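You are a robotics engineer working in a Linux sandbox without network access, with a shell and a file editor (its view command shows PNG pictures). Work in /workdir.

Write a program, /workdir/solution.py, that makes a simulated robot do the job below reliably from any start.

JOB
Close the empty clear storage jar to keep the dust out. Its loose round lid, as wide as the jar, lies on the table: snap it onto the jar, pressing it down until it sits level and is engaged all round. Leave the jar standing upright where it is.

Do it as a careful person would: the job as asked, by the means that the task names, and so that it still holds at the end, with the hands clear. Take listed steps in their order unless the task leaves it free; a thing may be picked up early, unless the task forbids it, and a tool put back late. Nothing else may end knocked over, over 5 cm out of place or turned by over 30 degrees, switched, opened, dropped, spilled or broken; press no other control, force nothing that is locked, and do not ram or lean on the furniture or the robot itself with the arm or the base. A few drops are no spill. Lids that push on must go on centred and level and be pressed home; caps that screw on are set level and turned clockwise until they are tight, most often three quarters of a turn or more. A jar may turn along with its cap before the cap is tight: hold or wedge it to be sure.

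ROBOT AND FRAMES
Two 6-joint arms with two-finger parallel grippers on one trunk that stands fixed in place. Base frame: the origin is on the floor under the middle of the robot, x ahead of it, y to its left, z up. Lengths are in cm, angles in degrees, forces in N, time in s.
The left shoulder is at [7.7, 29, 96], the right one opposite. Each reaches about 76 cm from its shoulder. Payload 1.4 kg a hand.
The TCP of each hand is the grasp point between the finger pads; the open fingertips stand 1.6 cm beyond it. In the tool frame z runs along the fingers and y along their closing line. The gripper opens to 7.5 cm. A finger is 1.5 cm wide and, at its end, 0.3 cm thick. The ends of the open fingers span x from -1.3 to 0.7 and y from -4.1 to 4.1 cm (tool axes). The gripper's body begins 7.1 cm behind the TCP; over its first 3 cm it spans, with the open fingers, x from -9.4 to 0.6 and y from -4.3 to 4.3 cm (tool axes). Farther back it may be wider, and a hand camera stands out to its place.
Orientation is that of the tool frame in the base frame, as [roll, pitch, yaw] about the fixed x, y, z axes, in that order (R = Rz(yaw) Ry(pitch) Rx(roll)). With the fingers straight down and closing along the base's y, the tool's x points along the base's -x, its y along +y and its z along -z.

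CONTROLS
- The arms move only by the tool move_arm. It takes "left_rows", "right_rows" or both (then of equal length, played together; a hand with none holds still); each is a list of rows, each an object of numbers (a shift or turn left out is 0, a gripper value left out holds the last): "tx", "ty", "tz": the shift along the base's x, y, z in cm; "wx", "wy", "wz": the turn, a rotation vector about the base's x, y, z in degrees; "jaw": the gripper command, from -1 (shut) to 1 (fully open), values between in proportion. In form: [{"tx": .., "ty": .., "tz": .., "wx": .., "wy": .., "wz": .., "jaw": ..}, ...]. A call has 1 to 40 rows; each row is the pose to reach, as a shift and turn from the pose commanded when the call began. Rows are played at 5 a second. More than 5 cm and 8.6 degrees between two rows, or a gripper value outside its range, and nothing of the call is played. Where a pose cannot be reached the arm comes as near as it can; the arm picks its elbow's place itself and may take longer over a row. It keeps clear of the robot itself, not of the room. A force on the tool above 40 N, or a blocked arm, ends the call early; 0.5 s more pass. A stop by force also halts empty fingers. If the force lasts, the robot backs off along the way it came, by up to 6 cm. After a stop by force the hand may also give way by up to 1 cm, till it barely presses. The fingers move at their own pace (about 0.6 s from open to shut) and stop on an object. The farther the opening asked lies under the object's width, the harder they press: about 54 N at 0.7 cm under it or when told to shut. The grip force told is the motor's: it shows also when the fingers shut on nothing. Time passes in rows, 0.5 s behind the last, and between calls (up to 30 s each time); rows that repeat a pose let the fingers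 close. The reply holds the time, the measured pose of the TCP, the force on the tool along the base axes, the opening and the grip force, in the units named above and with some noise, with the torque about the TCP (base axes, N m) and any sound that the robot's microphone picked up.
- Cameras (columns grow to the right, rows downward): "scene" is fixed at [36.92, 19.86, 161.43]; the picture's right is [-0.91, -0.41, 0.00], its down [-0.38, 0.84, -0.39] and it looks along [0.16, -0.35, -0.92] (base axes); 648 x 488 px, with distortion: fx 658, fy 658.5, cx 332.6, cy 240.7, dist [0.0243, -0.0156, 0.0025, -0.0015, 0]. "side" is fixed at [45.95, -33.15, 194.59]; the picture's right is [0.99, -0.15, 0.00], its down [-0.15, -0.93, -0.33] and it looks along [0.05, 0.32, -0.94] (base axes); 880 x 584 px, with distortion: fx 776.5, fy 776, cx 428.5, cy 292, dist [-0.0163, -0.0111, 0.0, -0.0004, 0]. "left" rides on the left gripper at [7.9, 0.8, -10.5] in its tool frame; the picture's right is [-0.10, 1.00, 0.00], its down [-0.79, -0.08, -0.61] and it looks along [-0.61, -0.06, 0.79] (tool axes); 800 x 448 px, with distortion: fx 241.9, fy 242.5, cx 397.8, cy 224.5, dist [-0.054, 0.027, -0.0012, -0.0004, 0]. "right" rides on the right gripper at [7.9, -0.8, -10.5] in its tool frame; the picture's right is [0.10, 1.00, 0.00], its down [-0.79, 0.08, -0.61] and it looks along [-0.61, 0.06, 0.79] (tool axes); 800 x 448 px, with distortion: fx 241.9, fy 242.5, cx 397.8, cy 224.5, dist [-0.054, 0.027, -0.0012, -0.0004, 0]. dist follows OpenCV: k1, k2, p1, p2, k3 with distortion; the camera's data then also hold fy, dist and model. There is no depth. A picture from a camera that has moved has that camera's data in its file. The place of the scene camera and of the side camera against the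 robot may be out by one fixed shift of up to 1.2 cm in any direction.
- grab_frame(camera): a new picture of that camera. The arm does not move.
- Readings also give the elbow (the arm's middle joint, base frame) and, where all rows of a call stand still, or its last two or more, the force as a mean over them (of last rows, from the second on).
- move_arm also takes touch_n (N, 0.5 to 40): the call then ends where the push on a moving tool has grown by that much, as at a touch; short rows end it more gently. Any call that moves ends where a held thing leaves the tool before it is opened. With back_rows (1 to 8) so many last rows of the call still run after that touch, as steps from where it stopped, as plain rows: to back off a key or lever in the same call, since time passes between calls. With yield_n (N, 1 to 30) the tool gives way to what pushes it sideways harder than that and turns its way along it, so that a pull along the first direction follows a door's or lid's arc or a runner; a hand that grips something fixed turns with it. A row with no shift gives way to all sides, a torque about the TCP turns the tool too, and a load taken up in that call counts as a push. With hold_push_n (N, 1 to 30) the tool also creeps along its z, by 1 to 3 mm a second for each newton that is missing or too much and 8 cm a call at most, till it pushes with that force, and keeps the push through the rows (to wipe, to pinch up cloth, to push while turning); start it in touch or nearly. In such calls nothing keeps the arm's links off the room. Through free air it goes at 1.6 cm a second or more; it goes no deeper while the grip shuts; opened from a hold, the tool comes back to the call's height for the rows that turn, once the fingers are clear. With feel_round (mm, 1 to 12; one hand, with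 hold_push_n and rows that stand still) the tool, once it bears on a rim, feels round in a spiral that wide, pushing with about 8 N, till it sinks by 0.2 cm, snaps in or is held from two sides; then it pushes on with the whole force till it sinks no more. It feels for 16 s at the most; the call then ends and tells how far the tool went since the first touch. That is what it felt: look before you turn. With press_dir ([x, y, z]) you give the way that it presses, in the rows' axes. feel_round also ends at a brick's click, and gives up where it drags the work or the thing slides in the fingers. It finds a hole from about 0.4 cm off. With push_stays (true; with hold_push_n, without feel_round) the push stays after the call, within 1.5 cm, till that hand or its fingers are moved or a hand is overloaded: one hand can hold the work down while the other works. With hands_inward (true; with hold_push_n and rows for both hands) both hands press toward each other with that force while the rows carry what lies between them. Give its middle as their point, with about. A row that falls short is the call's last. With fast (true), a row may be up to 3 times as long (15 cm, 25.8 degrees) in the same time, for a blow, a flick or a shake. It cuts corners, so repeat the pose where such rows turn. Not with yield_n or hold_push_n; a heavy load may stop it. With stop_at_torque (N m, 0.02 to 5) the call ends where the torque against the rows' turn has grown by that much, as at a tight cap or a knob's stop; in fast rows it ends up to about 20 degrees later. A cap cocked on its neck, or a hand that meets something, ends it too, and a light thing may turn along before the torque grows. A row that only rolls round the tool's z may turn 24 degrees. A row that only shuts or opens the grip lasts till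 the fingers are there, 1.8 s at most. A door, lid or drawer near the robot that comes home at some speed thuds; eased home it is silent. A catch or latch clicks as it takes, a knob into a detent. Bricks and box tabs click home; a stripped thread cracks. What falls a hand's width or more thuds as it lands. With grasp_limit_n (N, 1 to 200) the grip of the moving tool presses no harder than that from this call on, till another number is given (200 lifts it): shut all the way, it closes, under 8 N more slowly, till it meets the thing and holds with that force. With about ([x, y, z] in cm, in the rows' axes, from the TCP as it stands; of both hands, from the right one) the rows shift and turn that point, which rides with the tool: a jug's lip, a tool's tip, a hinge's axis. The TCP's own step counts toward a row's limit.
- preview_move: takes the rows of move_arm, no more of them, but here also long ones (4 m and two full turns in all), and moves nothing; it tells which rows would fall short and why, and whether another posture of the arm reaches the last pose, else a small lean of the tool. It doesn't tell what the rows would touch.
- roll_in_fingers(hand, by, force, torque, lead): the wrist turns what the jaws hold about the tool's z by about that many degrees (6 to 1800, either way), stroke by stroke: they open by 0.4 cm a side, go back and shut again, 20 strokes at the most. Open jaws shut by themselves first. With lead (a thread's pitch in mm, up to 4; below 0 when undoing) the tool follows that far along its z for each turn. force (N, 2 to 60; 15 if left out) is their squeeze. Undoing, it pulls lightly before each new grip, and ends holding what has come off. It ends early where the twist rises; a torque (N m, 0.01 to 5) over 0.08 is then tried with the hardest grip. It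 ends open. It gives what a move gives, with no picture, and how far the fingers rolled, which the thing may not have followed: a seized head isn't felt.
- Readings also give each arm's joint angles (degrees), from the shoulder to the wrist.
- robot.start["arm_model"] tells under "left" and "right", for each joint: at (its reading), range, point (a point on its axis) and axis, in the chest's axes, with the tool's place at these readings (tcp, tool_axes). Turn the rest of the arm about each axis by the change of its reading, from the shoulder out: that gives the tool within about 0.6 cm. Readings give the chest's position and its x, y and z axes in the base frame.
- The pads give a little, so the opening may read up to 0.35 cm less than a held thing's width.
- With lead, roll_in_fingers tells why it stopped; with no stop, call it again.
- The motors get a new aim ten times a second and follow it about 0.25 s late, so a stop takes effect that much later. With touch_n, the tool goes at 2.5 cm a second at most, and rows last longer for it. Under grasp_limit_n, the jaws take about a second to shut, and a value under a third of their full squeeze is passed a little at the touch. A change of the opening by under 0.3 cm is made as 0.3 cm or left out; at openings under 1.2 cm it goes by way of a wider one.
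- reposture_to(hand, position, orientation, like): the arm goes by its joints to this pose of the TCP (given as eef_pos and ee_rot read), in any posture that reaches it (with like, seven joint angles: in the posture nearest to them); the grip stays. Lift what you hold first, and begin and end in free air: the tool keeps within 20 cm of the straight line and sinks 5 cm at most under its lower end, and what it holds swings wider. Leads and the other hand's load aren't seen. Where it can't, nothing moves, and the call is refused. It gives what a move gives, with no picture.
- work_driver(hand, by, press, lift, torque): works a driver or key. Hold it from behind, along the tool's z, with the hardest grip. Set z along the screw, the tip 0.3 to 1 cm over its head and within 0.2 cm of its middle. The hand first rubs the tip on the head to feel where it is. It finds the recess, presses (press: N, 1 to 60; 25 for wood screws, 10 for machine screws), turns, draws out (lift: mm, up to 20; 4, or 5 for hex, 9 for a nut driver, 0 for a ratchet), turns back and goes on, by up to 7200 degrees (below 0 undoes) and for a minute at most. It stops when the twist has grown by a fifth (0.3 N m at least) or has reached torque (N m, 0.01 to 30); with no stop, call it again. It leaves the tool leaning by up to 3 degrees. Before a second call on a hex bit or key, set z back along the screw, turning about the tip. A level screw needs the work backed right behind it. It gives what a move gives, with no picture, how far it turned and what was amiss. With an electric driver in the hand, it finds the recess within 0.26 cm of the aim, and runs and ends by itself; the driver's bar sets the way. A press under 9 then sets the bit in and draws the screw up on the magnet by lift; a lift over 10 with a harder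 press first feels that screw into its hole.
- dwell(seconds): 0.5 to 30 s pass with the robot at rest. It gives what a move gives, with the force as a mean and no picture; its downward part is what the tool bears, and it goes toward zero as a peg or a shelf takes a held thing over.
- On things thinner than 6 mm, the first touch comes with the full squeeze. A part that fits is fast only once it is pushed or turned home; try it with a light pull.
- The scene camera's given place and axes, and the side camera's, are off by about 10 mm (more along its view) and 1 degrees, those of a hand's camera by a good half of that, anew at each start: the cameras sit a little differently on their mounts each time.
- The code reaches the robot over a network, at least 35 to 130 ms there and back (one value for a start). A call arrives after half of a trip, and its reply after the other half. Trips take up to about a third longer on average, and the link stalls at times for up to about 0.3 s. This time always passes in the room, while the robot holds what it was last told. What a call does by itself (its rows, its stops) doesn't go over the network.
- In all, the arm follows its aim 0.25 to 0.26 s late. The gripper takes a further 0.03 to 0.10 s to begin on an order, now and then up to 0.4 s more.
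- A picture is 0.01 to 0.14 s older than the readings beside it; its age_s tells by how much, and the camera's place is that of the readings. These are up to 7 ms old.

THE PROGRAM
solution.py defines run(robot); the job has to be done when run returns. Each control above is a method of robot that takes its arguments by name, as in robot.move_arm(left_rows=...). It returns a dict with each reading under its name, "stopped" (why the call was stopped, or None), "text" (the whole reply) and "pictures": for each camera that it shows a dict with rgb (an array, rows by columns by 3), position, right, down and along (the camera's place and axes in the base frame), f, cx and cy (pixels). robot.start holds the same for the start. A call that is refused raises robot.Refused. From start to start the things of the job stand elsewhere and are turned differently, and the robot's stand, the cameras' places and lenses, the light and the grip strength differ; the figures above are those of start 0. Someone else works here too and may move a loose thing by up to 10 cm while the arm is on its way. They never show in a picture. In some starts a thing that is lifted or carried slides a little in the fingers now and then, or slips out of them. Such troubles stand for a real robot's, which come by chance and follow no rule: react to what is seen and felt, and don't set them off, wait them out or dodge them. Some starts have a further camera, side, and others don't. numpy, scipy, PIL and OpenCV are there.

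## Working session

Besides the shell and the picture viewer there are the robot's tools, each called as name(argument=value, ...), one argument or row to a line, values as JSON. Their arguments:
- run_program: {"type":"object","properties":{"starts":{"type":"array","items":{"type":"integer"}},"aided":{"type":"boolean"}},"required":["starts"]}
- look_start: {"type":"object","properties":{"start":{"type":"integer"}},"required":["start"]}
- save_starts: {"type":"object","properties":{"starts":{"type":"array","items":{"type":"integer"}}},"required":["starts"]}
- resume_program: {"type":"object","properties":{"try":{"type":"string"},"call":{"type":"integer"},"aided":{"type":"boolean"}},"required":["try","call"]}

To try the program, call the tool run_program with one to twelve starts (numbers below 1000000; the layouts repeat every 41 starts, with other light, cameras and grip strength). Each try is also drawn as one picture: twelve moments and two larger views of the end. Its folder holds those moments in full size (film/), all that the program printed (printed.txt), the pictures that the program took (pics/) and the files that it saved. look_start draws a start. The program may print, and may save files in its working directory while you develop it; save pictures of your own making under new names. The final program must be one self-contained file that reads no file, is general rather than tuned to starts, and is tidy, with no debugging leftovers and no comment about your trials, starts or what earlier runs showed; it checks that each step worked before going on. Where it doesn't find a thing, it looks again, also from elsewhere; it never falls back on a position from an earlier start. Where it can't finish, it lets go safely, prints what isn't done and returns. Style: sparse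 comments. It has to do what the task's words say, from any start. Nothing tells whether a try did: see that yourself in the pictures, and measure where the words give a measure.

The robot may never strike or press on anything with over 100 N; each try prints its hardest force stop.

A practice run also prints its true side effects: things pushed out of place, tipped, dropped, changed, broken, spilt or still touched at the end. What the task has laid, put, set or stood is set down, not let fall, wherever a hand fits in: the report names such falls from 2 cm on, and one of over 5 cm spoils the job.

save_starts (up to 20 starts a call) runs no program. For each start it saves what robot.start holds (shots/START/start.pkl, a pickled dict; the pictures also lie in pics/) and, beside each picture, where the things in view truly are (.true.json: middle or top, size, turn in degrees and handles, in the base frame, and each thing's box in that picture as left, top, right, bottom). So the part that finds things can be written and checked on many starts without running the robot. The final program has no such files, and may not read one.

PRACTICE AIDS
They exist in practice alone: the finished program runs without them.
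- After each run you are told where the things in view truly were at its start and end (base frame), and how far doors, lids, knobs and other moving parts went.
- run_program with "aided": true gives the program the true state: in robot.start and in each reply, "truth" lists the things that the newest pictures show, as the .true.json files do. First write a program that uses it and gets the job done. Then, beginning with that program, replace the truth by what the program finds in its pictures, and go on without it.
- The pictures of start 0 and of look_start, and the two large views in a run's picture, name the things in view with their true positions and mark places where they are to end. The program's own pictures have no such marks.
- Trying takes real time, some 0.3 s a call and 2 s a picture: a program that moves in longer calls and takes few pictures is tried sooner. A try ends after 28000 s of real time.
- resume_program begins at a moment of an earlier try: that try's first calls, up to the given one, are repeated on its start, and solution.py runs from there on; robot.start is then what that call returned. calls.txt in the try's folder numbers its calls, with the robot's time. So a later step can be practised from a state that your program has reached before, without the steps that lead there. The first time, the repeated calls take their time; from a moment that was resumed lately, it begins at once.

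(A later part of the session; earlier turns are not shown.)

```bash
cd /workdir; cat part1.py
```

```text
"""Snap the loose lid onto the storage jar. Lengths in cm, angles in degrees."""
import contextlib
import re

import cv2
import numpy as np
from scipy.ndimage import gaussian_filter, gaussian_filter1d, map_coordinates
from scipy.optimize import least_squares
from scipy.spatial.transform import Rotation as Rot

TABLE = 74.0
RADIUS = 3.5
JAR_HEIGHT = 11.5
DISC, PLUG, PLUG_RADIUS = 1.03, 0.75, 3.2
UP = np.array([0.0, 0.0, 1.0])
WORKSPACE = np.array([66.0, 5.0, TABLE])
WOOD = 0.085
WALL_EDGE = RADIUS + 0.022  # where the wall's blurred edge shows


def unit(v):
    return v / np.linalg.norm(v, axis=-1, keepdims=True)


def turn(vector):
    return Rot.from_rotvec(vector, degrees=True).as_matrix()


def turn_of(matrix):
    return Rot.from_matrix(matrix).as_rotvec(degrees=True)


def angle(a, b):
    return np.degrees(np.arccos(np.clip(a @ b, -1, 1)))


def apart(a, b):
    return np.linalg.norm((np.asarray(a) - b)[..., :2], axis=-1)


def basis(normal):
    first = unit(np.cross(normal, [0.31, 0.95, 0.02]))
    return np.c_[first, np.cross(normal, first), normal]


def radial(a):
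    return np.stack([np.cos(a), np.sin(a), np.zeros_like(a)], -1)


def grid(middle, half, step):
    x, y = (np.arange(-h, h + step / 2, step) for h in np.broadcast_to(half, 2))
    return middle + np.stack(np.meshgrid(x, y, [0.0], indexing="ij"), -1).reshape(-1, 3)


def sample(image, uv):
    return map_coordinates(image, [uv[..., 1], uv[..., 0]], order=1, mode="nearest")


def slopes(image, uv, across, offsets, half_length=2):
    """The image's slope along lines across an outline, each averaged over a short piece of the outline."""
    line = uv[:, None] + offsets[:, None] * across[:, None]
    along = (across[:, ::-1] * [1, -1])[:, None]
    profiles = np.mean([sample(image, line + k * along) for k in range(-half_length, half_length + 1)], 0)
    return gaussian_filter1d(profiles, 3.0, order=1) / (offsets[1] - offsets[0])


def peaks(profiles, offsets):
    i = np.clip(profiles.argmax(1), 1, len(offsets) - 2)
    a, b, c = (profiles[np.arange(len(i)), i + k] for k in (-1, 0, 1))
    shift = np.clip(0.5 * (a - c) / np.minimum(a - 2 * b + c, -1e-6), -1, 1)
    return offsets[i] + shift * (offsets[1] - offsets[0]), b


class View:
    """A picture with its camera."""

    def __init__(self, picture):
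        self.rgb = picture["rgb"].astype(np.float32)
        self.grey = self.rgb.mean(2)
        self.K = np.array([[picture["f"], 0, picture["cx"]],
                           [0, picture.get("fy", picture["f"]), picture["cy"]], [0, 0, 1.0]])
        self.dist = np.array(picture.get("dist", np.zeros(5)), float)
        self.pos = np.array(picture["position"], float)
        self.axes = Rot.from_matrix(np.c_[picture["right"], picture["down"], picture["along"]]).as_matrix()
        self.table = self.table_colour()
        balanced = self.rgb * (self.table.mean() / self.table)
        self.yellow = balanced @ np.array([-0.7, 1.7, -1], np.float32)
        self.wood = cv2.GaussianBlur(self.yellow / (self.grey + 20), (0, 0), 1.0)
        self.relative = cv2.GaussianBlur(self.rgb, (0, 0), 1.0) / self.table
        self.bare = ((self.relative.min(2) > 0.5) & (np.ptp(self.relative, axis=2) < 0.18)).astype(np.float32)

    def table_colour(self):
        points = grid(WORKSPACE + [6, 0, 0], (16, 28), 1.0)
        uv = self.project(points)
        uv = uv[self.inside(uv) & ((points - self.pos) @ self.axes[:, 2] > 3)].astype(int)
        colours = self.rgb[uv[:, 1], uv[:, 0]] if len(uv) > 50 else self.rgb[::8, ::8].reshape(-1, 3)
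        neutral = np.ptp(colours, axis=1) < 0.25 * colours.max(1)
        colours = colours[neutral] if neutral.sum() > 20 else colours
        darkest = colours.min(1)
        low, high = np.percentile(darkest, [70, 92])
        return np.median(colours[(darkest >= low) & (darkest <= high)], 0) + 1

    def project(self, points):
        q = (np.asarray(points) - self.pos) @ self.axes
        depth = np.maximum(q[..., 2], 1e-3)
        x, y = q[..., 0] / depth, q[..., 1] / depth
        k1, k2, p1, p2, k3 = self.dist
        r2 = np.minimum(x * x + y * y, 6)
        gain = 1 + r2 * (k1 + r2 * (k2 + r2 * k3))
        u = x * gain + 2 * p1 * x * y + p2 * (r2 + 2 * x * x)
        v = y * gain + p1 * (r2 + 2 * y * y) + 2 * p2 * x * y
        return np.stack([self.K[0, 0] * u + self.K[0, 2], self.K[1, 1] * v + self.K[1, 2]], -1)

    def rays(self, uv):
        uv = np.array(uv, float).reshape(-1, 1, 2)
        flat = cv2.undistortPointsIter(uv, self.K, self.dist, None, None, (3, 30, 1e-9)).reshape(-1, 2)
        return unit(np.c_[flat, np.ones(len(flat))]) @ self.axes.T

    def inside(self, uv, border=3):
        size = np.array(self.grey.shape[::-1])
        return ((uv >= border) & (uv <= size - 1 - border)).all(-1)

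    def edges(self, points, tangents, outward):
        """Pixels of outline points and the outline's normals there."""
        uv = self.project(points)
        along = unit(self.project(points + 0.01 * tangents) - uv + 1e-9)
        normal = np.stack([along[..., 1], -along[..., 0]], -1)
        side = ((self.project(points + 0.01 * outward) - uv) * normal).sum(-1, keepdims=True)
        return uv, normal * np.sign(side)


def lid_outline(eye):
    """Edges of the lid's wooden disc in its own frame: points, tangents, outward ways, and which lie within the wood."""
    bevel = 0.06
    ring = radial(np.linspace(0, 2 * np.pi, 120, endpoint=False))
    tangent = np.cross(UP, ring)
    parts = []
    for height, sign in ((-bevel, 1), (bevel - DISC, -1)):
        points = ring * (RADIUS - bevel) + UP * height
        out = unit(np.cross(tangent, eye - points))
        out *= np.sign(out[:, 2:] * sign)
        seen = (out * ring).sum(1) > 0 if sign > 0 else ring @ eye > RADIUS
        parts.append(((points + bevel * out)[seen], tangent[seen], out[seen], np.zeros(seen.sum(), bool)))
    if unit(eye)[2] > 0.3:
        seen = ring @ eye > RADIUS + 0.15 * np.linalg.norm(eye)
        points = ring[seen] * (RADIUS - 0.02) - 0.02 * UP
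        parts.append((points, tangent[seen], 0 * points - UP, np.ones(seen.sum(), bool)))
    spread = np.arccos(min(1, RADIUS / np.hypot(*eye[:2])))
    heights = np.linspace(0.2 - DISC, -0.2, 8)[:, None]
    for out in radial(np.arctan2(eye[1], eye[0]) + np.array([-spread, spread])):
        parts.append((out * RADIUS + UP * heights, UP + 0 * heights, out + 0 * heights, np.zeros(8, bool)))
    return [np.concatenate(part) for part in zip(*parts)]


def fit_lid(view, top, normal, widths=(), tilt_spread=10.0):
    """Middle of the lid's top face, its normal, and the share of its outline that was found.
    The outline is drawn to the wood's border within each of the widths (px), then to the nearest edges."""
    expected, share = normal, 0.0
    for width in (*widths, 3, 2.5, 2):
        B = basis(normal)
        points, tangents, outward, inner = lid_outline((view.pos - top) @ B)
        uv, across = view.edges(top + points @ B.T, tangents @ B.T, outward @ B.T)
        offsets = np.arange(-width - 3, width + 3.01, 0.25)
        if width > 3:
            wood = sample(view.wood, uv[:, None] + offsets[:, None] * across[:, None])
            level = max(WOOD, 0.5 * np.percentile(wood[:, :12], 60))
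            shift = offsets[np.clip(wood - level, -0.07, 0.05).cumsum(1).argmax(1)]
            ok = ~inner
        else:
            paler, darker = (-slopes(image, uv, across, offsets) for image in (view.yellow, view.grey))
            outer = paler + np.minimum(0.4 * np.abs(darker), 1.5 * np.maximum(paler, 0))
            shift, strength = peaks(np.where(inner[:, None], darker, outer)[:, 12:-12], offsets[12:-12])
            ok = strength > 1.5
        ok &= (np.abs(shift) < width - 0.2) & view.inside(uv)
        if ok.sum() < 20:
            return top, normal, 0.0
        found = (uv + shift[:, None] * across)[ok]

        def errors(x):
            moved = Rot.from_rotvec(B[:, :2] @ x[3:]).as_matrix() @ B
            off = ((view.project(top + x[:3] + points[ok] @ moved.T) - found) * across[ok]).sum(1)
            return np.r_[off, (moved[:, 2] - expected) / np.radians(tilt_spread)]

        x = least_squares(errors, np.zeros(5), loss="cauchy", f_scale=max(0.4, width / 5), max_nfev=30).x
        gap = max(2, 0.17 * view.K[0, 0] / np.linalg.norm(top - view.pos))
        within, beyond = (sample(view.wood, found + k * gap * across[ok]) for k in (-1, 1))
        share = ((inner[ok] | (beyond < 0.8 * within)) & (np.abs(errors(x)[:-3]) < 0.9)).sum() / len(points)
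        top, normal = top + x[:3], Rot.from_rotvec(B[:, :2] @ x[3:]).apply(normal)
    return top, normal, share


def follow_lid(view, top, normal):
    """Fits of a lid that is expected about there."""
    return [fit_lid(view, top, normal, widths) for widths in ((), (6, 4), (14, 9, 5))]


def best_fit(fits):
    return max(fits, key=lambda fit: fit[2])


def jar_outline(eye, feet, count=14):
    """Edges of upright jars at these feet: points, tangents and the ways to their brighter sides.
    In equal parts: the two sides, the far rim, the near rim, the bottom."""
    to_eye = eye - feet
    facing = np.arctan2(to_eye[:, 1], to_eye[:, 0])[:, None]
    spread = np.arccos(np.minimum(0.99, RADIUS / np.hypot(to_eye[:, 0], to_eye[:, 1])))[:, None]
    t = np.linspace(-1, 1, count)
    one = np.ones(count)
    angles = np.hstack([facing - spread * one, facing + spread * one, facing + np.pi + 0.9 * (np.pi - spread) * t,
                        facing + 0.8 * spread * t, facing + 0.8 * spread * t])
    wall = JAR_HEIGHT * (0.52 + 0.45 * t)
    heights = np.r_[wall, wall, JAR_HEIGHT * one, JAR_HEIGHT * one, 0.15 * one]
    radii = RADIUS - np.repeat([0, 0, 0.05, 0.1, 0.15], count)
    part = np.repeat(np.arange(5), count)[:, None]
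    out = radial(angles)
    points = feet[:, None] + out * radii[:, None] + UP * heights[:, None]
    return points, np.where(part < 2, UP, np.cross(UP, out)), np.where(part == 3, -out, out)


def jar_scores(view, feet, blur):
    """How well the picture's gradients follow each jar's outline, per part (0 to 1)."""
    image = cv2.GaussianBlur(np.log(view.grey + 12), (0, 0), blur)
    gx, gy = (cv2.Sobel(image, cv2.CV_32F, *d, ksize=1) / 2 for d in ((1, 0), (0, 1)))
    uv, across = view.edges(*jar_outline(view.pos, feet))
    at = (uv + 0.5 * blur * across).astype(np.float32)
    gx, gy = (cv2.remap(g, at, None, cv2.INTER_LINEAR) for g in (gx, gy))
    along = gx * across[..., 0] + gy * across[..., 1]
    sideways = gx * across[..., 1] - gy * across[..., 0]
    agree = along / np.sqrt(along ** 2 + 9 * sideways ** 2 + (0.005 / blur) ** 2)
    agree = np.where(np.abs(along) * blur < 0.09, agree, 0.3 * agree)
    return (agree * view.inside(uv)).reshape(len(feet), 5, -1).mean(2)


def search_jar(view, middle, half):
    """Best place for the jar's foot within half of middle, and its score."""
    weights = np.array([0.28, 0.28, 0.16, 0.1, 0.18])
    pixel = np.linalg.norm(middle + 6 * UP - view.pos) / view.K[0, 0]
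    feet = grid(middle, half, 0.4)
    floor = view.project(feet[:, None] + 2.5 * radial(np.arange(8) * np.pi / 4))
    feet = feet[view.inside(view.project(feet + 6 * UP)) & (sample(view.bare, floor).mean(1) > 0.7)]
    if not len(feet):
        return middle, 0.0
    scores = jar_scores(view, feet, max(1.0, 0.25 / pixel)) @ weights
    best = []
    for _ in range(5):
        foot = feet[scores.argmax()]
        scores[apart(feet, foot) < 1.5] = -1
        near = grid(foot, 0.5, 0.1)
        fine = jar_scores(view, near, max(1.0, 0.12 / pixel)) @ weights
        best.append((near[fine.argmax()], fine.max()))
    return max(best, key=lambda b: b[1])


def wood_blobs(view):
    wood = ((view.wood > WOOD) & (view.relative[..., 0] > np.maximum(0.22, view.relative[..., 1]))).astype(np.uint8)
    count, labels, stats, _ = cv2.connectedComponentsWithStats(cv2.morphologyEx(wood, cv2.MORPH_OPEN, np.ones((3, 3))))
    return [np.argwhere(labels == k)[:, ::-1] for k in range(1, count) if 120 < stats[k, 4] < 40000]


def search_lid(view, middle, reach, tilt_spread=10.0):
    """The lid that lies within reach of middle and about as high: top, normal and share of its outline."""
    best = (middle, UP, 0.0)
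    for blob in wood_blobs(view):
        rays = view.rays(blob[::max(1, len(blob) // 600)])
        way = unit(rays.mean(0))
        width = np.ptp(rays @ unit(np.cross(way, UP)))
        guess = view.pos + way * 2 * RADIUS / width + 0.5 * UP
        slack = 0.15 * np.linalg.norm(guess - view.pos) + 2
        if apart(guess, middle) < reach + slack and abs(guess[2] - middle[2]) < slack:
            widths = np.maximum(width * view.K[0, 0] * np.array([0.14, 0.08, 0.04]), [6, 4, 3.5])
            top, normal, share = fit_lid(view, guess, UP, np.round(widths * 4) / 4, tilt_spread)
            misfit = (view.pos - top) @ normal - (view.pos - middle)[2]
            if share > best[2] and apart(top, middle) < reach and abs(misfit) < slack:
                best = top, normal, share
    return best


def open_table(view, foot):
    """Mask of the bare table that is joined to the place round foot, with no edge between."""
    shade = cv2.GaussianBlur(np.log(view.grey + 12), (0, 0), 2.0)
    even = (np.hypot(*np.gradient(shade)) < 0.015) & (view.bare > 0)
    labels = cv2.connectedComponents(even.astype(np.uint8), connectivity=4)[1]
    ring = view.project(foot + 6.5 * radial(np.linspace(0, 2 * np.pi, 48)))
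    columns, rows = ring[view.inside(ring)].astype(int).T
    around = labels[rows, columns]
    if not around.any():
        return np.zeros_like(shade)
    label = np.bincount(around[around > 0]).argmax()
    table = (labels == label) & (shade > np.median(shade[rows, columns][around == label]) - 0.33)
    return cv2.morphologyEx(table.astype(np.float32), cv2.MORPH_CLOSE, np.ones((15, 15)))


def wall_edge(view, rim, side, reach):
    """Rays along one side of the jar. Seen edge-on, the glass turns whatever is behind it toward grey."""
    eye = view.pos - rim
    out = radial(np.arctan2(eye[1], eye[0]) + side * np.arccos(RADIUS / np.hypot(*eye[:2])))
    heights, offsets = np.arange(-10.5, -0.5, 0.1), np.arange(-reach - 0.7, reach + 0.7, 0.025)
    uv = view.project(rim + heights[:, None, None] * UP + (RADIUS + offsets)[:, None] * out)
    strip = np.stack([sample(view.rgb[..., c], uv) for c in range(3)], -1) / view.table / np.sqrt(3)
    strip = gaussian_filter(strip, (1.5, 1.5, 0))
    inner, outer, beyond = (np.roll(strip, -k, 1) for k in (-5, 5, 13))
    steepness = (eye[2] - heights) / np.hypot(*eye[:2])
    grey = np.interp(steepness, [0, 0.3], [0.28, 0.56])[:, None, None] / np.sqrt(3)
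    step, expected = inner - outer, 0.55 * (grey - outer)
    size, misfit, unrest = (np.linalg.norm(v, axis=2) for v in (step, step - expected, beyond - outer))
    evidence = view.inside(uv) * np.clip(np.minimum(size - misfit, 0.15) - unrest, -0.03, 1)
    rows, middle = np.arange(len(heights)), np.arange(28, len(offsets) - 28)
    shears = np.round(np.linspace(-1, 1, 9)[:, None] * (heights + 5.5) * 1.3).astype(int)
    sums = np.array([evidence[rows[:, None], middle + shear[:, None]].sum(0) for shear in shears])
    slant, place = np.unravel_index(sums.argmax(), sums.shape)
    line, near = middle[place] + shears[slant], np.arange(-5, 6)
    rise = gaussian_filter1d(strip, 1.0, axis=1, order=1)[rows[:, None], line[:, None] + near]
    at = offsets[line] + 0.025 * peaks(-(rise * expected[rows, line, None]).sum(2), near)[0]
    return unit(heights[:, None] * UP + (RADIUS + at)[:, None] * out - eye)[evidence[rows, line] > 0.025]


def fit_jar(view, rim, reach):
    """Middle of the jar's rim at the given height, and the length of wall found on the poorer side."""
    sides = [wall_edge(view, rim, side, reach) for side in (-1, 1)]
    if min(map(len, sides)) < 5:
        return rim, 0.0
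    rays = np.concatenate(sides)

    def errors(x):
        across = unit(np.cross(rays, [x[2], x[3], 1]))
        off = np.abs(across @ (rim + [x[0], x[1], 0] - view.pos)) - WALL_EDGE
        return np.r_[off / 0.1, np.degrees(x[2:]) / 0.7]

    x = least_squares(errors, np.zeros(4), loss="soft_l1").x
    good = np.abs(errors(x)[:-2]) < 0.6
    return rim + [x[0], x[1], 0], 0.1 * min(good[:len(sides[0])].sum(), good[len(sides[0]):].sum())


def fingertips(view, guesses):
    """Pixel of each fingertip; the fingers are dark wedges that point up in the picture."""
    grey = cv2.GaussianBlur(view.grey, (0, 0), 0.5)
    down, right = np.mgrid[-8:17, -16:17]
    tips = []
    for inward, (x, y) in zip((right, -right), guesses.astype(int)):
        wedge = (down >= 0) & (inward < 2 + 0.2 * down) & (inward > -2 - 0.75 * down)
        match = cv2.matchTemplate(grey[y - 33:y + 42, x - 46:x + 47], np.float32(~wedge), cv2.TM_CCOEFF_NORMED)
        x, y = cv2.minMaxLoc(match)[3] + np.array([x - 37, y - 30])
        patch = grey[y:y + 16, x:x + 15]
        rows, columns = np.nonzero(cv2.resize(patch, None, fx=4, fy=4) <= np.percentile(patch, [3, 80]).mean())
        end = rows < rows.min() + 12
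        tips.append([x + (columns[end].mean() + 0.5) / 4 - 0.5, y + rows.min() / 4 - 0.5])
    return np.array(tips)
```

```bash
cd /workdir; cat part2.py; cat dev.py exp.py
```

```text
# Per joint: the command offset that friction swallows (degrees) and the stiffness (N m/rad).
SLACK = np.array([0.22, 0.95, 0.25, 0.25, 0.3, 0.22])
STIFFNESS = np.array([80, 80, 80, 10, 10, 10])
TIP = np.array([0.6, 0.0, 1.55])
OPEN_TIPS = TIP + [[0, -3.85, 0], [0, 3.85, 0]]
ELBOW_RESERVE = 0.8
MOUNT_SPREAD = np.array([0.5, 0.5, 1.2])


class Setback(Exception):
    """A step did not work out."""


def heading(yaw):
    return radial(np.radians(np.asarray(yaw, float)))


def pose(yaw, lean):
    """Fingers down, leaning forward by lean, toward yaw."""
    return turn([0, 0, yaw]) @ turn([0, -lean, 0]) @ np.diag([-1.0, 1, -1])


def swing(a, b):
    """The smallest turn that takes a to b."""
    return turn(unit(np.cross(a, b) + 1e-12) * angle(a, b))


class Arm:
    """One arm. self.at and self.R are its readings; self.p and self.tool, where the hand truly is, follow by self.skew."""

    def __init__(self, robot, side, sounds):
        self.robot, self.side, self.sounds = robot, side, sounds
        model, chest = robot.start["arm_model"][side], np.array(robot.start["chest position"])
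        self.joints = [i for i, (low, high) in enumerate(model["range"]) if high > low]
        self.zero, self.range, axes, points = (np.array(model[k], float)[self.joints]
                                               for k in ("at", "range", "axis", "point"))
        self.axes, self.points = unit(axes), points + chest
        self.zero_tcp = np.array(model["tcp"]) + chest
        self.zero_turn = Rot.from_matrix(np.array(model["tool_axes"]).T).as_matrix()
        self.base = self.points[0]
        self.span = np.linalg.norm(np.diff(self.points[1:4], axis=0), axis=1).sum()
        wrist = self.zero_turn.T @ (self.points[3] - self.zero_tcp)
        self.wrist = np.array([-np.hypot(*wrist[:2]), 0, wrist[2]])
        self.skew = np.eye(3)
        self.height_error = 0.0
        self.calibrated = False
        self.lid = None
        self.read(robot.start)
        self.commanded = self.at, self.R
        view = View(robot.start["pictures"][side])
        self.given_mount = self.mount = self.R.T @ (view.pos - self.at), self.R.T @ view.axes

    @property
    def offset(self):
        """The skew's pitch arises in the wrist, and so shifts the TCP."""
        return self.wrist - turn(turn_of(self.skew) * [0, 1, 0]) @ self.wrist

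    @property
    def p(self):
        return self.at + self.R @ self.offset

    @property
    def tool(self):
        return self.R @ self.skew

    @property
    def grips_lid(self):
        return 6.4 < self.width < 7.3

    def forward(self, q):
        steps = Rot.from_rotvec(self.axes * (q - self.zero)[:, None], degrees=True).as_matrix()
        R, shift, axes, points = np.eye(3), np.zeros(3), [], []
        for step, axis, point in zip(steps, self.axes, self.points):
            axes.append(R @ axis)
            points.append(R @ point + shift)
            shift, R = shift + R @ (point - step @ point), R @ step
        p = R @ self.zero_tcp + shift
        return p, R @ self.zero_turn, np.r_[np.radians(np.cross(axes, p - np.array(points))).T, np.array(axes).T]

    def inverse(self, p, R, q, least_elbow=15):
        weights = np.array([1, 1, 1, 0.3, 0.3, 0.3])
        low, high = self.range[:, 0] + 1, self.range[:, 1] - 1
        low[2] = least_elbow
        for _ in range(60):
            at, turned, J = self.forward(q)
            error, J = weights * np.r_[p - at, turn_of(R @ turned.T)], weights[:, None] * J
            step = np.linalg.solve(J.T @ J + 1e-4 * np.eye(6), J.T @ error)
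            if q[2] + step[2] < low[2]:
                J[:, 2] = 0
                step = np.linalg.solve(J.T @ J + 1e-4 * np.eye(6), J.T @ error)
                step[2] = low[2] - q[2]
            q = np.clip(q + step * min(1, 15 / (np.abs(step).max() + 1e-9)), low, high)
            if np.abs(step).max() < 1e-3:
                break
        return q

    def yaw_to(self, p):
        return np.degrees(np.arctan2(p[1] - self.base[1], p[0] - self.base[0]))

    def least_lean(self, p, aside=0.0):
        """The lean it takes to reach p with the hand turned aside by that angle; inf if none does."""
        leans = np.arange(0, 80, 0.5)
        turns = Rot.from_euler("yz", np.c_[-leans, 0 * leans + aside], degrees=True).as_matrix()
        wrists = turns @ pose(0, 0) @ self.skew.T @ (self.wrist - self.offset) + [apart(p, self.base), 0, p[2]]
        out = np.hypot(wrists[:, 0], wrists[:, 1]) - apart(self.points[1], self.base)
        fits = np.hypot(out, wrists[:, 2] - self.points[1, 2]) < self.span - ELBOW_RESERVE
        return leans[fits.argmax()] if fits.any() else np.inf

    def reaching(self, p, yaw, lean):
        return pose(yaw, max(lean, min(78, self.least_lean(p, yaw - self.yaw_to(p)))))

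    def read(self, reply):
        def value(name):
            return np.array(reply[f"{self.side}_{name}"], float)

        self.at, self.R = value("eef_pos"), Rot.from_euler("xyz", value("ee_rot"), degrees=True).as_matrix()
        self.q = self.inverse(self.at, self.R, value("joint angles")[self.joints])
        self.width = float(value("grip_width"))

    def listen(self, reply):
        self.sounds.extend(re.findall("snap|pop", str(reply.get("heard"))))

    def play(self, postures, jaw=None, **options):
        rows = []
        for q in postures:
            p, R, _ = self.forward(q)
            change = np.r_[p - self.commanded[0], turn_of(R @ self.commanded[1].T)]
            rows.append(dict(zip(("tx", "ty", "tz", "wx", "wy", "wz"), map(float, change))))
            if jaw is not None:
                rows[-1]["jaw"] = jaw
        reply = self.robot.move_arm(**{self.side + "_rows": rows}, **options)
        self.read(reply)
        self.listen(reply)
        self.commanded = (self.at, self.R) if reply["stopped"] else (p, R)
        if reply["stopped"]:
            raise Setback(f"the {self.side} arm was stopped ({reply['stopped']})")

    def move(self, p, orientation, step=3.0, jaw=None):
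        """A straight move, each joint led by its slack. It is eased in and out, or the soft arm would swing."""
        R = orientation @ self.skew.T
        shift, twist = p - R @ self.offset - self.at, turn_of(R @ self.R.T)
        path = [self.q]
        for t in np.arange(1, 21) / 20:
            path.append(self.inverse(self.at + shift * t, turn(twist * t) @ self.R, path[-1], least_elbow=31))
        changes = np.diff(path, axis=0)
        progress = np.r_[0, np.cumsum(np.abs(changes).max(1) + 1e-6)]
        count = int(np.clip(max(1.5 * np.linalg.norm(shift) / step, 2 + progress[-1] / 1.6), 2, 36))
        phase = 2 * np.pi * np.arange(1, count + 1) / count
        at = np.interp((phase - np.sin(phase)) / (2 * np.pi) * progress[-1], progress, np.arange(21))
        piece = np.minimum(at.astype(int), 19)
        postures = np.array(path)[piece] + changes[piece] * (at - piece)[:, None]
        led = postures + SLACK * np.clip(20 * changes[piece] / 0.15, -1, 1)
        self.play([*led, led[-1], *[path[-1]] * (3 if count > 10 else 1)], jaw)

    def settle(self, p, orientation, tolerance=0.1, tries=3):
        weights = np.array([1, 1, 1, 0.05, 0.05, 0.05])
        damping = np.diag([0.02, 0.12, 0.02, 0.02, 0.02, 0.02]) ** 2
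        for _ in range(tries):
            error = np.r_[p - self.p, turn_of(orientation @ self.tool.T)]
            if np.linalg.norm(error[:3]) < tolerance and np.linalg.norm(error[3:]) < 1.5:
                return
            J = weights[:, None] * self.forward(self.q)[2]
            step = np.linalg.solve(J.T @ J + damping, J.T @ (weights * error))
            led = self.q + step + SLACK * np.clip(step / 0.12, -1, 1)
            self.play([led, led, self.q + step])

    def bearing(self, force):
        """The joint offsets that make the shut fingertips push straight down with this force."""
        J = self.forward(self.q)[2]
        lever = np.degrees(J[:3]) + np.cross(J[3:].T, self.tool @ TIP).T
        return np.degrees(-force * lever[2] / 100 / STIFFNESS)

    def grip(self, jaw, force=None):
        self.play([self.q] * (6 if force else 4), jaw, **({"grasp_limit_n": force} if force else {}))

    def look(self):
        reply = self.robot.grab_frame(camera=self.side)
        self.listen(reply)
        view = View(reply["pictures"][self.side])
        self.R = view.axes @ self.given_mount[1].T
        self.at = view.pos - self.R @ self.given_mount[0]
        self.q = self.inverse(self.at, self.R, self.q)
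        return self.place_camera(view)

    def place_camera(self, view):
        view.pos, view.axes = self.p + self.tool @ self.mount[0], self.tool @ self.mount[1]
        return view

    def calibrate(self, view):
        """Finds how the camera sits on the hand from where it sees the open fingertips."""
        place, axes = view.pos, view.axes = self.given_mount
        tips = fingertips(view, view.project(OPEN_TIPS))

        def errors(x):
            view.pos, view.axes = place + axes @ (x[:3] * MOUNT_SPREAD), turn(0.6 * x[3:]) @ axes
            return np.r_[(view.project(OPEN_TIPS) - tips).ravel() / 0.4, x]

        self.calibrated = np.linalg.norm(errors(least_squares(errors, np.zeros(6)).x)) < 4.5
        note('calibrate', self.side, (view.pos - place) @ axes, np.linalg.norm(errors(least_squares(errors, np.zeros(6)).x)))
        if self.calibrated:
            self.mount = view.pos, view.axes
        self.place_camera(view)

    def correct(self, correction, point):
        """Takes the hand as turned by correction; returns where a point that it saw then lies."""
        seen = self.tool.T @ (point - self.p)
        self.skew = self.R.T @ correction @ self.tool
        return self.p + self.tool @ seen


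import pickle, traceback
np.set_printoptions(precision=2, suppress=True, linewidth=200)
NOTES = []
def note(*a):
    NOTES.append(f'[{len(REC.log)}] ' + ' '.join(f'{x:.2f}' if isinstance(x, float) else str(x) for x in a))
class Rec:
    """Records calls; replays the first `upto` of an earlier try."""
    def __init__(s, robot, old=None, upto=0):
        s.robot, s.log, s.old, s.upto, s.truth = robot, [], None, upto, {}
        s.Refused = getattr(robot, 'Refused', Exception)
        if old: s.start, s.old = pickle.load(open(f'/workdir/runs/{old}/log.pkl', 'rb'))
        else: s.start = robot.start
    def __getattr__(s, name):
        def call(**kw):
            if len(s.log) < s.upto:
                e = s.old[len(s.log)]; assert e[0] == name, (len(s.log), e[0], name); r = e[2]
            else: r = getattr(s.robot, name)(**kw)
            s.log.append((name, kw, r))
            if r.get('heard'): note('HEARD', r['heard'])
            if r.get('stopped'): note('STOPPED', r['stopped'])
            if name == 'grab_frame':
                s.truth = {{'glass storage jar': 'jar'}.get(t['name'], t['name']): t for t in r.get('truth', [])}
            return r
        return call
    def finish(s):
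        pickle.dump((s.start, s.log), open('log.pkl', 'wb'))
        open('notes.txt', 'w').write('\n'.join(NOTES) + '\n')
def check(job, arm, rim):
    t = REC.truth
    if 'jar' in t and 'lid' in t and arm.lid:
        mine = arm.p + arm.tool @ (arm.lid[0] - 0.89 * arm.lid[1]) - rim
        true = np.array(t['lid']['centre']) - t['jar']['centre'] - 5.75 * UP
        note('   check err', turn([0, 0, -arm.yaw_to(rim)]) @ (mine - true), 'tilt', angle(arm.tool @ arm.lid[1], UP), t['lid']['tilt'], 'lean', yaw_and_lean(arm.tool)[1])
def tell(tag=''):
    t = REC.truth
    if 'jar' in t and 'lid' in t: note('   T', tag, 'lid-rim', np.array(t['lid']['centre']) - t['jar']['centre'] - 5.75 * UP, 'tilt', t['lid']['tilt'], 'jar', t['jar']['centre'], t['jar']['tilt'])
def state(arm, tag):
    if REC.truth: arm.look(); tell(tag)
def run(robot):
    global REC
    REC = Rec(robot, *RESUME)
    try: main(REC)
    except Exception: note(traceback.format_exc()[-700:])
    finally: REC.finish()
    print('\n'.join(n[:150] if 'Traceback' not in n else n for n in NOTES if any(k in n for k in SHOW)))
def true_rim(J, arm):
    v = arm.look(); J.see_held_lid(arm, v); t = REC.truth
    return arm.p + arm.tool @ (arm.lid[0] - 0.89 * arm.lid[1]) - (np.array(t['lid']['centre']) - t['jar']['centre'] - 5.75 * UP)
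RESUME = ()
SHOW = ('STOP', 'Traceback')
main = close
```

```bash
cd /workdir; cat part3.py
```

```text
RIM = TABLE + JAR_HEIGHT
SAFE_HEIGHT = RIM + 5.5
LID_TOP = TABLE + DISC + PLUG
SEATED_TOP = RIM + 1.1
MOST_LEAN = 50.0  # beyond it the hand's camera comes down to the table
STROKE = (0.24, 0), (0.1, 0.62), (-0.1, 0.92)  # (ahead, dip): into the mouth, then back against its near wall
# Points on the open hand and the lid in it (tool frame).
HULL = np.concatenate([np.linspace(a, b, 6) * [1, side, 1] for side in (-1, 1) for a, b in (
    ([0.7, 4.1, 1.6], [2, 7, -5]), ([-1.3, 4.1, 1.6], [-3, 7, -5]), ([2, 7, -5], [3, 5, -14]),
    ([-3, 7, -5], [-9.4, 4.3, -7.1]), ([-9.4, 4.3, -7.1], [-9.4, 0, -7.1]), ([-9.4, 4.3, -7.1], [-8, 4.3, -22]),
    ([3, 5, -14], [0, 4.3, -24]), ([9.5, 2.5, -10], [3, 2.5, -12]), ([2, 0, 2], [2, 3.5, 0]),
    ([-2, 0, 4], [-2, 3.5, 2]))])


def hand_at(top, yaw, lean, below=1.15):
    """TCP that puts the fingertips just beyond the lid's middle and so far below its top."""
    return top + 0.35 * heading(yaw) - below * UP - pose(yaw, lean) @ TIP


def yaw_and_lean(orientation):
    side = orientation[:, 1]
    yaw = np.degrees(np.arctan2(-side[0], side[1]))
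    return yaw, np.degrees(np.arctan2(orientation[:, 2] @ heading(yaw), -orientation[2, 2]))


def agreed(findings):
    """The mean of the findings that lie near the most certain one."""
    if not findings:
        return None
    best = max(findings, key=lambda finding: finding[0])[1]
    return np.mean([place for _, place in findings if apart(place, best) < 6], 0)


class Job:
    def __init__(self, robot):
        self.robot, self.sounds = robot, []
        self.arms = [Arm(robot, side, self.sounds) for side in ("right", "left")]
        self.fixed = [name for name in ("side", "scene") if name in robot.start["pictures"]]
        self.lid = self.jar = None
        self.table_view = None
        self.closer = None
        self.on_jar = False
        self.presses = 0
        self.aim = np.zeros(3)

    # Finding the things and a way to them

    def survey(self, views):
        lids, jars = [], []
        for view in views:
            top, _, share = search_lid(view, WORKSPACE + (LID_TOP - TABLE) * UP, 45, tilt_spread=3)
            note('   lid', top, share)
            if share > 0.55:
                top = view.pos + (top - view.pos) * (view.pos[2] - LID_TOP) / (view.pos[2] - top[2])
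                lids.append((share, top))
            foot, score = search_jar(view, WORKSPACE, (22, 36))
            note('   jar', foot, score)
            if score > 0.48:
                jars.append((score, foot))
        self.lid, self.jar = agreed(lids), agreed(jars)
        note('survey', self.lid, self.jar)
        return bool(lids and jars)

    def find_things(self):
        if self.survey([View(self.robot.grab_frame(camera=name)["pictures"][name]) for name in self.fixed]):
            return
        for arm in self.arms:
            self.park(arm)
        views = [View(self.robot.grab_frame(camera=name)["pictures"][name]) for name in self.fixed]
        for arm in self.arms:
            if self.survey(views):
                return
            arm.move(np.array([44, 0.4 * arm.base[1], 99]), pose(0, 12), jaw=1)
            views.append(arm.look())
            self.park(arm)
        if not self.survey(views):
            raise Setback(f"the {'lid' if self.lid is None else 'jar'} is not found")

    def clearance(self, p, orientation):
        points = p + HULL @ orientation.T
        beside = np.maximum(apart(points, self.jar) - RADIUS, 0)
        return np.hypot(beside, np.maximum(points[:, 2] - RIM, 0)).min()

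    def grasp_way(self, arm, top, lean, most, least_room=1.2):
        """Best (merit, yaw, lean) for the hand at a lid on the table, or None."""
        best = None
        for aside in (0, 8, -8, 16, -16, 24, -24, 32, -32):
            yaw = arm.yaw_to(top) + aside
            needed = max(lean, arm.least_lean(hand_at(top, yaw, 45) + 0.5 * heading(yaw), aside))
            if needed > most:
                continue
            p = hand_at(top, yaw, needed)
            room = min(self.clearance(p + h * (UP - 0.4 * heading(yaw)), pose(yaw, needed)) for h in (0, 3, 7))
            merit = min(room, 4) - 0.04 * abs(aside) - 0.1 * max(0, needed - 42)
            if room > least_room and (best is None or merit > best[0]):
                best = merit, yaw, needed
            if room > 4:
                break
        return best

    def free_spots(self):
        """Places for the lid on the bare table, as the hand camera showed it; a mere guess before it has."""
        spots = grid(np.array([self.lid[0] - 2, 0, LID_TOP]), (12, 20), 2.0)
        if self.table_view is None:
            return spots[spots[:, 0] > self.lid[0] - 5]
        view, top = self.table_view
        foot = top - (DISC + PLUG) * UP
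        patch = grid(np.zeros(3), 6, 1.0)
        points = np.c_[spots[:, :2], 0 * spots[:, 2] + foot[2]][:, None] + patch[apart(patch, np.zeros(3)) < 5.8]
        uv = view.project(points)
        behind = foot + 2 * unit((foot - view.pos) * [1, 1, 0])
        under_lid = np.minimum(apart(points, foot), apart(points, behind)) < RADIUS + 1.5
        return spots[((sample(open_table(view, foot), uv) > 0.5) & view.inside(uv) | under_lid).mean(1) > 0.97]

    def relay_spot(self, giver, taker, most):
        """Best (merit, spot, giver's lean) for leaving the lid to the other arm, or None."""
        best = None
        for spot in self.free_spots():
            take = self.grasp_way(taker, spot, self.carry_lean(taker), most)
            give = take and self.grasp_way(giver, spot, 36, most)
            if give:
                merit = min(take[0], give[0]) + 0.2 * (take[0] + give[0]) - 0.03 * apart(spot, self.lid)
                if best is None or merit > best[0]:
                    best = merit, spot, give[2]
        return best

    def jar_lean(self, arm, nearer=0.0):
        return min(85, arm.least_lean(self.jar + (JAR_HEIGHT + 2) * UP - nearer * heading(arm.yaw_to(self.jar))))

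    def carry_lean(self, arm):
        return float(np.clip(self.jar_lean(arm) - 10, 36, 47))

    def other(self, arm):
        return self.arms[arm is self.arms[0]]

    def routes(self, ready, most):
        """Ways to do the job: cost, the arm that picks the lid up, the one that closes the jar, and any relay."""
        routes = []
        for closer in self.arms:
            if self.jar_lean(closer, nearer=2) > 74:
                continue
            giver, strain = self.other(closer), max(0, self.jar_lean(closer) - 46)
            direct = self.grasp_way(closer, self.lid, self.carry_lean(closer), most, least_room=0.6)
            if direct:
                awkward = max(0, direct[2] - MOST_LEAN) * abs(direct[1]) / 6 + 5 * max(0, 0.8 - direct[0])
                routes.append((strain + awkward, closer, closer, None))
            if (not direct or awkward or giver is ready) and self.grasp_way(giver, self.lid, 36, most, least_room=0.6):
                relay = self.relay_spot(giver, closer, most - 4)
                if relay:
                    routes.append((strain + 7 - min(relay[0], 3), giver, closer, relay[1:]))
        note('routes', [(round(float(c), 1), g.side, a.side, r) for c, g, a, r in routes])
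        return routes

    def plan(self, ready, favour):
        """The cheapest route; those that begin with the arm that is ready at the lid count as cheaper by favour."""
        routes = self.routes(ready, MOST_LEAN + 4) or self.routes(ready, MOST_LEAN + 18)
        if routes:
            return min(routes, key=lambda route: route[0] - favour * (route[1] is ready))[1:]
        if ready:
            raise Setback("no arm reaches both the lid and the jar")
        return min(self.arms, key=lambda arm: apart(arm.base, self.lid)), None, None

    # Moving about

    def above(self, arm, p, orientation):
        yaw, lean = yaw_and_lean(orientation)
        high = np.r_[p[:2], max(SAFE_HEIGHT + arm.height_error, p[2])] - 2.5 * heading(yaw)
        return high, arm.reaching(high, yaw, lean)

    def travel(self, arm, p, orientation):
        """Straight there, or over the top where the jar is in the way."""
        twist = turn_of(orientation @ arm.tool.T)
        room = [self.clearance(arm.p + t * (p - arm.p) - arm.height_error * UP, turn(t * twist) @ arm.tool)
                for t in np.linspace(0, 1, 25)]
        if min(room) < min(3, room[0] - 0.3, room[-1] - 0.3):
            for place, turned in ((arm.p, arm.tool), (p, orientation)):
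                if place[2] < SAFE_HEIGHT + arm.height_error - 1:
                    arm.move(*self.above(arm, place, turned))
        arm.move(p, orientation)

    def park(self, arm):
        home = np.array([30, arm.base[1], 100.0])
        if apart(arm.p, home) > 8:
            arm.move(*self.above(arm, arm.p, arm.tool))
            arm.move(home, pose(0, 10))

    # The lid on the table

    def see_lid(self, arm, view, reach):
        """The lid as this hand sees it; lying flat, it also shows the hand which way is up."""
        expected = self.lid + arm.height_error * UP
        top, normal, share = search_lid(view, expected, reach)
        if reach < 10:
            top, normal, share = best_fit([(top, normal, share), *follow_lid(view, expected, UP)])
        note('see_lid', arm.side, top, normal, share)
        if share < 0.55 or angle(normal, UP) > 13:
            raise Setback("the lid is not seen lying flat where it was")
        top = arm.correct(swing(normal, UP), top)
        arm.place_camera(view)
        arm.height_error = top[2] - LID_TOP
        self.lid = np.r_[top[:2], LID_TOP]
        return top

    def look_over(self, arm, back, height, lean):
        """A picture from above and behind the lid, with the places of lid and jar brought up to date."""
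        yaw = np.clip(arm.yaw_to(self.lid), -20, 20)
        p = np.r_[self.lid[:2], height] - back * heading(yaw)
        self.travel(arm, p, arm.reaching(p, yaw, lean))
        view = arm.look()
        if not arm.calibrated and lean < 30:
            arm.calibrate(view)
        top = self.see_lid(arm, view, 16)
        foot, score = search_jar(view, self.jar + arm.height_error * UP, 13)
        note('jar from lid', foot, score, self.jar, REC.truth.get('jar', {}).get('centre'), REC.truth.get('lid', {}).get('centre'))
        if score > 0.5:
            self.jar = np.r_[foot[:2], TABLE]
        return view, top

    def pick(self, arm, lean):
        for back in (14, 11, 17, 8):
            _, top = self.look_over(arm, back, SAFE_HEIGHT, 22)
            if arm.calibrated:
                break
        else:
            raise Setback(f"the {arm.side} camera does not show the fingertips")
        for rise, reach in ((7, 7), (2.4, 2)):
            way = self.grasp_way(arm, self.lid, lean, MOST_LEAN + 6 + 1.5 * rise, least_room=0.3)
            if way is None:
                raise Setback("there is no way to the lid")
            _, yaw, needed = way
            p = hand_at(top, yaw, needed) + rise * (UP - 0.4 * heading(yaw))
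            self.travel(arm, p, arm.reaching(p, yaw, needed))
            top = self.see_lid(arm, arm.look(), reach)
        p, orientation = hand_at(top, yaw, needed) + 1.5 * UP - 0.3 * heading(yaw), pose(yaw, needed)
        arm.move(p, orientation, step=1)
        arm.settle(p, orientation, tolerance=0.2, tries=1)
        top = self.see_lid(arm, arm.look(), 1)
        self.grasp(arm, top, UP, hand_at(top, yaw, needed), orientation)

    def grasp(self, arm, top, normal, p, orientation):
        arm.move(p, orientation, step=0.6)
        arm.settle(p, orientation, tolerance=0.2, tries=2)
        note('at grasp', arm.p - p, 'lean', yaw_and_lean(orientation)[1], 'skew', turn_of(arm.skew))
        arm.grip(-1, force=25)
        note('width', arm.width)
        if not arm.grips_lid:
            raise Setback("the lid is not in the fingers")
        arm.lid = arm.tool.T @ (top - arm.p), arm.tool.T @ normal
        self.on_jar, self.presses = False, 0
        self.sounds.clear()
        arm.move(arm.p + 3 * UP - heading(yaw_and_lean(orientation)[0]), arm.tool, step=1)
        self.see_held_lid(arm, arm.look())

    def see_held_lid(self, arm, view):
        """Follows the lid as it slides in the fingers. Seen edge-on its tilt is ambiguous, so the last one is favoured."""
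        was, facing = arm.p + arm.tool @ arm.lid[0], arm.tool @ arm.lid[1]
        fits = follow_lid(view, was, facing)
        top, _, share = best_fit(fits)
        if share < 0.7:
            fits += follow_lid(view, top, facing) + follow_lid(view, top + 0.5 * facing, facing)
        top, normal, share = max(fits, key=lambda fit: fit[2] - 0.015 * angle(fit[1], facing))
        note('held', arm.tool.T @ (top - arm.p), arm.tool.T @ normal, share)
        if share < 0.42 or not arm.grips_lid:
            raise Setback("the lid is not seen in the fingers")
        arm.lid = arm.tool.T @ (top - arm.p), arm.tool.T @ normal

    def hand_for_lid(self, arm, top, normal, yaw):
        """The hand's pose that brings the held lid to top, facing along normal."""
        orientation = pose(yaw, 45)
        orientation = swing(orientation @ arm.lid[1], normal) @ orientation
        return top - orientation @ arm.lid[0], orientation

    def set_down(self, arm, spot):
        way = self.grasp_way(arm, spot, min(MOST_LEAN, yaw_and_lean(arm.tool)[1]), MOST_LEAN + 8, least_room=0)
        yaw, top = way[1] if way else arm.yaw_to(spot), spot + arm.height_error * UP
        p, orientation = self.hand_for_lid(arm, top, UP, yaw)
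        self.travel(arm, p + 2.5 * UP, orientation)
        with contextlib.suppress(Setback):
            self.see_held_lid(arm, arm.look())
        p, orientation = self.hand_for_lid(arm, top, UP, yaw)
        arm.move(p, orientation, step=0.4)
        note('set down', arm.p - p)
        arm.play(arm.q + np.r_[np.linspace(0, 3, 8), 3, 3][:, None] * arm.bearing(1.0))
        note('set down', arm.p - p)
        if arm.p[2] < p[2] - 1.3:
            arm.move(p + 2.5 * UP, orientation, step=1)
            raise Setback("the table does not bear the lid there")
        arm.grip(1)
        arm.lid, self.lid = None, spot
        arm.move(p + 3 * UP - heading(yaw), orientation, step=1)

    def fetch(self):
        """Ends with the lid in the hand that is to close the jar."""
        self.find_things()
        self.table_view = ready = None
        for favour in (0, 3, 9, 30, 100):
            first, self.closer, relay = self.plan(ready, favour)
            if first is ready:
                break
            self.park(self.other(first))
            self.table_view = self.look_over(first, 15, SAFE_HEIGHT + 6, 34)
            ready = first
        else:
            raise Setback("neither arm has a good way to the lid")
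        if relay:
            self.pick(first, relay[1])
            self.set_down(first, relay[0])
            self.see_lid(first, first.look(), 3)
            self.park(first)
        self.pick(self.closer, self.carry_lean(self.closer))

    # The lid on the jar

    def tilted(self, arm, rim, tilt, ahead, dip):
        """The hand's pose with the lid's near edge low, its plug so far ahead of the mouth's near wall and dipped in.
        The tilt grows where the arm would not reach."""
        yaw = arm.yaw_to(rim)
        forward = heading(yaw)
        for slant in np.radians(np.arange(tilt, 32, 0.5)):
            normal = np.cos(slant) * UP - np.sin(slant) * forward
            uphill = np.sin(slant) * UP + np.cos(slant) * forward
            lowest = rim + (ahead - PLUG_RADIUS) * forward - dip * UP
            p, orientation = self.hand_for_lid(arm, lowest + (DISC + PLUG) * normal + PLUG_RADIUS * uphill, normal, yaw)
            if arm.least_lean(p) <= yaw_and_lean(orientation)[1]:
                return p, orientation
        raise Setback("the jar is out of reach")

    def find_jar(self, arm, tilt):
        rim = self.jar + (JAR_HEIGHT + arm.height_error) * UP
        arm.move(*self.above(arm, arm.p, arm.tool))
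        for ahead, aside in ((-13, 0), (-22, 0), (-16, 8), (-16, -8)):
            self.travel(arm, *self.tilted(arm, rim + aside * heading(arm.yaw_to(rim) + 90), tilt, ahead, -7))
            view = arm.look()
            self.see_held_lid(arm, view)
            foot, score = search_jar(view, rim - JAR_HEIGHT * UP, 13)
            found, length = fit_jar(view, foot + JAR_HEIGHT * UP, 1.0)
            note('find_jar', foot, score, found, length)
            if length > (2 if score > 0.45 else 4.5):
                self.jar = np.r_[found[:2], TABLE]
                return found
        raise Setback("the jar is not in sight")

    def see_jar(self, arm, rim, reach):
        view = arm.look()
        self.see_held_lid(arm, view)
        found, length = fit_jar(view, rim, reach)
        note('see_jar', found, length)
        check(self, arm, found)
        return found, length

    def put_on(self, arm):
        lean = angle(arm.lid[1], -UP)
        far_rim, far_place = self.find_jar(arm, 47 - lean), arm.p
        self.travel(arm, *self.tilted(arm, far_rim, 47 - lean, -3.5, -4.5))
        rim, length = self.see_jar(arm, far_rim, 1.5)
        if length < 2:
            raise Setback("the jar is no longer where it was")
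        # If the jar seems to drift aside as the hand nears it, the hand heads elsewhere than thought.
        way = (arm.p - far_place) * [1, 1, 0]
        veer = np.degrees(np.cross(way, rim - far_rim)[2] / (way @ way))
        note('veer', veer)
        if abs(veer) < 9:
            rim = np.r_[arm.correct(turn(veer * UP), rim)[:2], rim[2]]
        tilt = np.clip(68 - lean, 7, 18)
        arm.move(*self.tilted(arm, rim + self.aim, tilt, 0.24, -1.6), step=1.5)
        found, length = self.see_jar(arm, rim, 0.8)
        if length > 1.5:
            rim = found
        arm.move(*self.tilted(arm, rim + self.aim, tilt, 0.24, -0.7), step=0.5)
        for _ in range(5):
            arm.settle(*self.tilted(arm, rim + self.aim, tilt, 0.24, -0.7))
            found, length = self.see_jar(arm, rim, 0.6)
            if length < 0.8:
                raise Setback("the jar is no longer where it was")
            rim = rim + (found - rim) * min(1, length / 2)
            if apart(self.tilted(arm, rim + self.aim, tilt, 0.24, -0.7)[0], arm.p) < 0.15:
                break
        self.jar = np.r_[rim[:2], TABLE]
        for ahead, dip in STROKE:
            arm.move(*self.tilted(arm, rim + self.aim, tilt, ahead, dip), step=0.3)
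        found, length = self.see_jar(arm, rim, 1.0)
        tell('held')
        note('before release', apart(self.tilted(arm, found + self.aim, tilt, 0.13, 0.6)[0], arm.p), length)
        if length < 0.8 or apart(self.tilted(arm, found + self.aim, tilt, 0.13, 0.6)[0], arm.p) > 0.36:
            raise Setback("the lid has not gone into the mouth")
        arm.grip(1)
        arm.lid, self.on_jar = None, True
        arm.move(arm.p + 2 * UP - heading(arm.yaw_to(rim)), arm.tool, step=0.7)

    def inspect(self, arm):
        """Top and normal of the lid on the jar; the jar's place is taken from the same picture."""
        expected = self.jar + (SEATED_TOP - TABLE + arm.height_error) * UP
        yaw = arm.yaw_to(expected)
        for rise, back, slack in ((4.5, 4.5, 1.0), (4.5, 5.5, 1.5), (8, 10, 3)):
            p = expected + rise * UP - back * heading(yaw)
            arm.move(p, arm.reaching(p, yaw, 38), step=1.5)
            view = arm.look()
            top, normal, share = best_fit([*follow_lid(view, expected, UP), search_lid(view, expected, 13)])
            note('inspect', top - expected, np.degrees(normal[:2]), share); tell()
            if share > 0.55 and abs(top[2] - expected[2]) < slack:
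                rim, length = fit_jar(view, top - (SEATED_TOP - RIM) * UP, 1.0)
                if length < 3:
                    foot = search_jar(view, top - (SEATED_TOP - TABLE) * UP, 5)[0]
                    rim, length = fit_jar(view, foot + JAR_HEIGHT * UP, 1.0)
                note('centring', rim - top, length)
                self.jar = np.r_[(top if length < 3 else rim)[:2], TABLE]
                return top, normal
        self.on_jar = False
        raise Setback("the lid is not on the jar")

    def take_off(self, arm, top, normal):
        """Lifts the lid off again. Where it was askew, its high side lay on the rim, so the next aim lies the other way."""
        if angle(normal, UP) > 3 and apart(top, self.jar) < 1:
            self.aim = np.clip(self.aim + 0.17 * unit(normal * [1, 1, 0]), -0.3, 0.3)
            arm.height_error = top[2] - SEATED_TOP - 0.02 * angle(normal, UP)
        yaw = arm.yaw_to(top)
        lean = max(40, arm.least_lean(hand_at(top, yaw, 55, 0.75) + 0.3 * heading(yaw)))
        arm.move(hand_at(top, yaw, lean, 0.75) + 2.5 * UP - 0.5 * heading(yaw), pose(yaw, lean), step=1, jaw=1)
        closer_look = best_fit(follow_lid(arm.look(), top, normal))
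        note('take off', closer_look[0] - top, closer_look[2], 'lean', lean)
        if closer_look[2] > 0.6 and apart(closer_look[0], top) < 1:
            top, normal, _ = closer_look
        roll = swing(UP, unit(normal - (normal @ heading(yaw)) * heading(yaw)))
        self.grasp(arm, top, normal, top + roll @ (hand_at(top, yaw, lean, 0.75) - top), roll @ pose(yaw, lean))

    def press(self, arm, top):
        """Shut fingertips on the lid's middle; the soft joints are wound up so that they push straight down."""
        force = 14 + 3 * self.presses
        self.presses += 1
        yaw = arm.yaw_to(top)
        orientation = arm.reaching(top + 3.5 * UP - 0.7 * heading(yaw), yaw, 40)
        p = top - orientation @ TIP
        arm.grip(-1, force=25)
        arm.move(p + 2 * UP, orientation, step=1)
        arm.move(p + 0.7 * UP, orientation, step=0.3)
        note('press', arm.p - p, force)
        forces = np.r_[np.linspace(0, 2, 8), np.linspace(3, force, 12), [force] * 4, np.linspace(force, 0, 10)]
        arm.play(arm.q + forces[:, None] * arm.bearing(1.0))
        arm.move(p + 2.5 * UP - heading(yaw), orientation, step=1)

    @property
    def snapped(self):
        return self.sounds[-1:] == ["snap"]

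    def close_jar(self):
        """Goes on from wherever the lid is; returns when it has snapped in and sits level."""
        if not self.on_jar:
            if not (self.closer and self.closer.lid):
                self.fetch()
            self.put_on(self.closer)
        while True:
            top, normal = self.inspect(self.closer)
            tilt, centred = angle(normal, UP), apart(top, self.jar) < 1
            if self.presses and self.snapped and centred and tilt < 4:
                return
            if not self.snapped and (tilt > (3 if self.presses else 6) or not centred):
                self.take_off(self.closer, top, normal)
                raise Setback("the lid lay askew")
            if self.presses >= 5:
                raise Setback("the lid does not snap in level")
            self.press(self.closer, top)

    def regroup(self, keep_lid):
        """After a setback: a held lid is kept or set down, and empty hands are drawn back."""
        for arm in self.arms:
            arm.play([arm.q] * 2)
            if arm.lid and not arm.grips_lid:
                arm.lid = None
                self.on_jar = arm is self.closer and apart(arm.p, self.jar) < RADIUS + 1
            if arm.lid and not (keep_lid and arm is self.closer):
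                self.set_down(arm, self.lid)
            if not arm.lid:
                if arm.width > 1:
                    arm.grip(1)
                if self.on_jar and arm is self.closer:
                    arm.move(*self.above(arm, arm.p, arm.tool), step=1.5)
                else:
                    self.park(arm)
                arm.grip(1)


def close(robot):
    job = Job(robot)
    trouble, holding = None, 0
    for attempt in range(9):
        try:
            if attempt:
                holding = (holding + 1) % 3 if job.closer and job.closer.lid else 0
                job.regroup(keep_lid=holding > 0)
            job.close_jar()
            trouble = None
            break
        except (Setback, robot.Refused) as setback:
            trouble = setback
            note('SETBACK', setback)
            print(f"Setback: {setback}.")
    for _ in range(3):
        with contextlib.suppress(Setback, robot.Refused):
            if trouble:
                job.on_jar = False
                job.regroup(keep_lid=False)
            for arm in job.arms:
                job.park(arm)
            break
    print(f"Not done: the jar is not closed, as {trouble}." if trouble else "The lid is snapped on and sits level.")
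```

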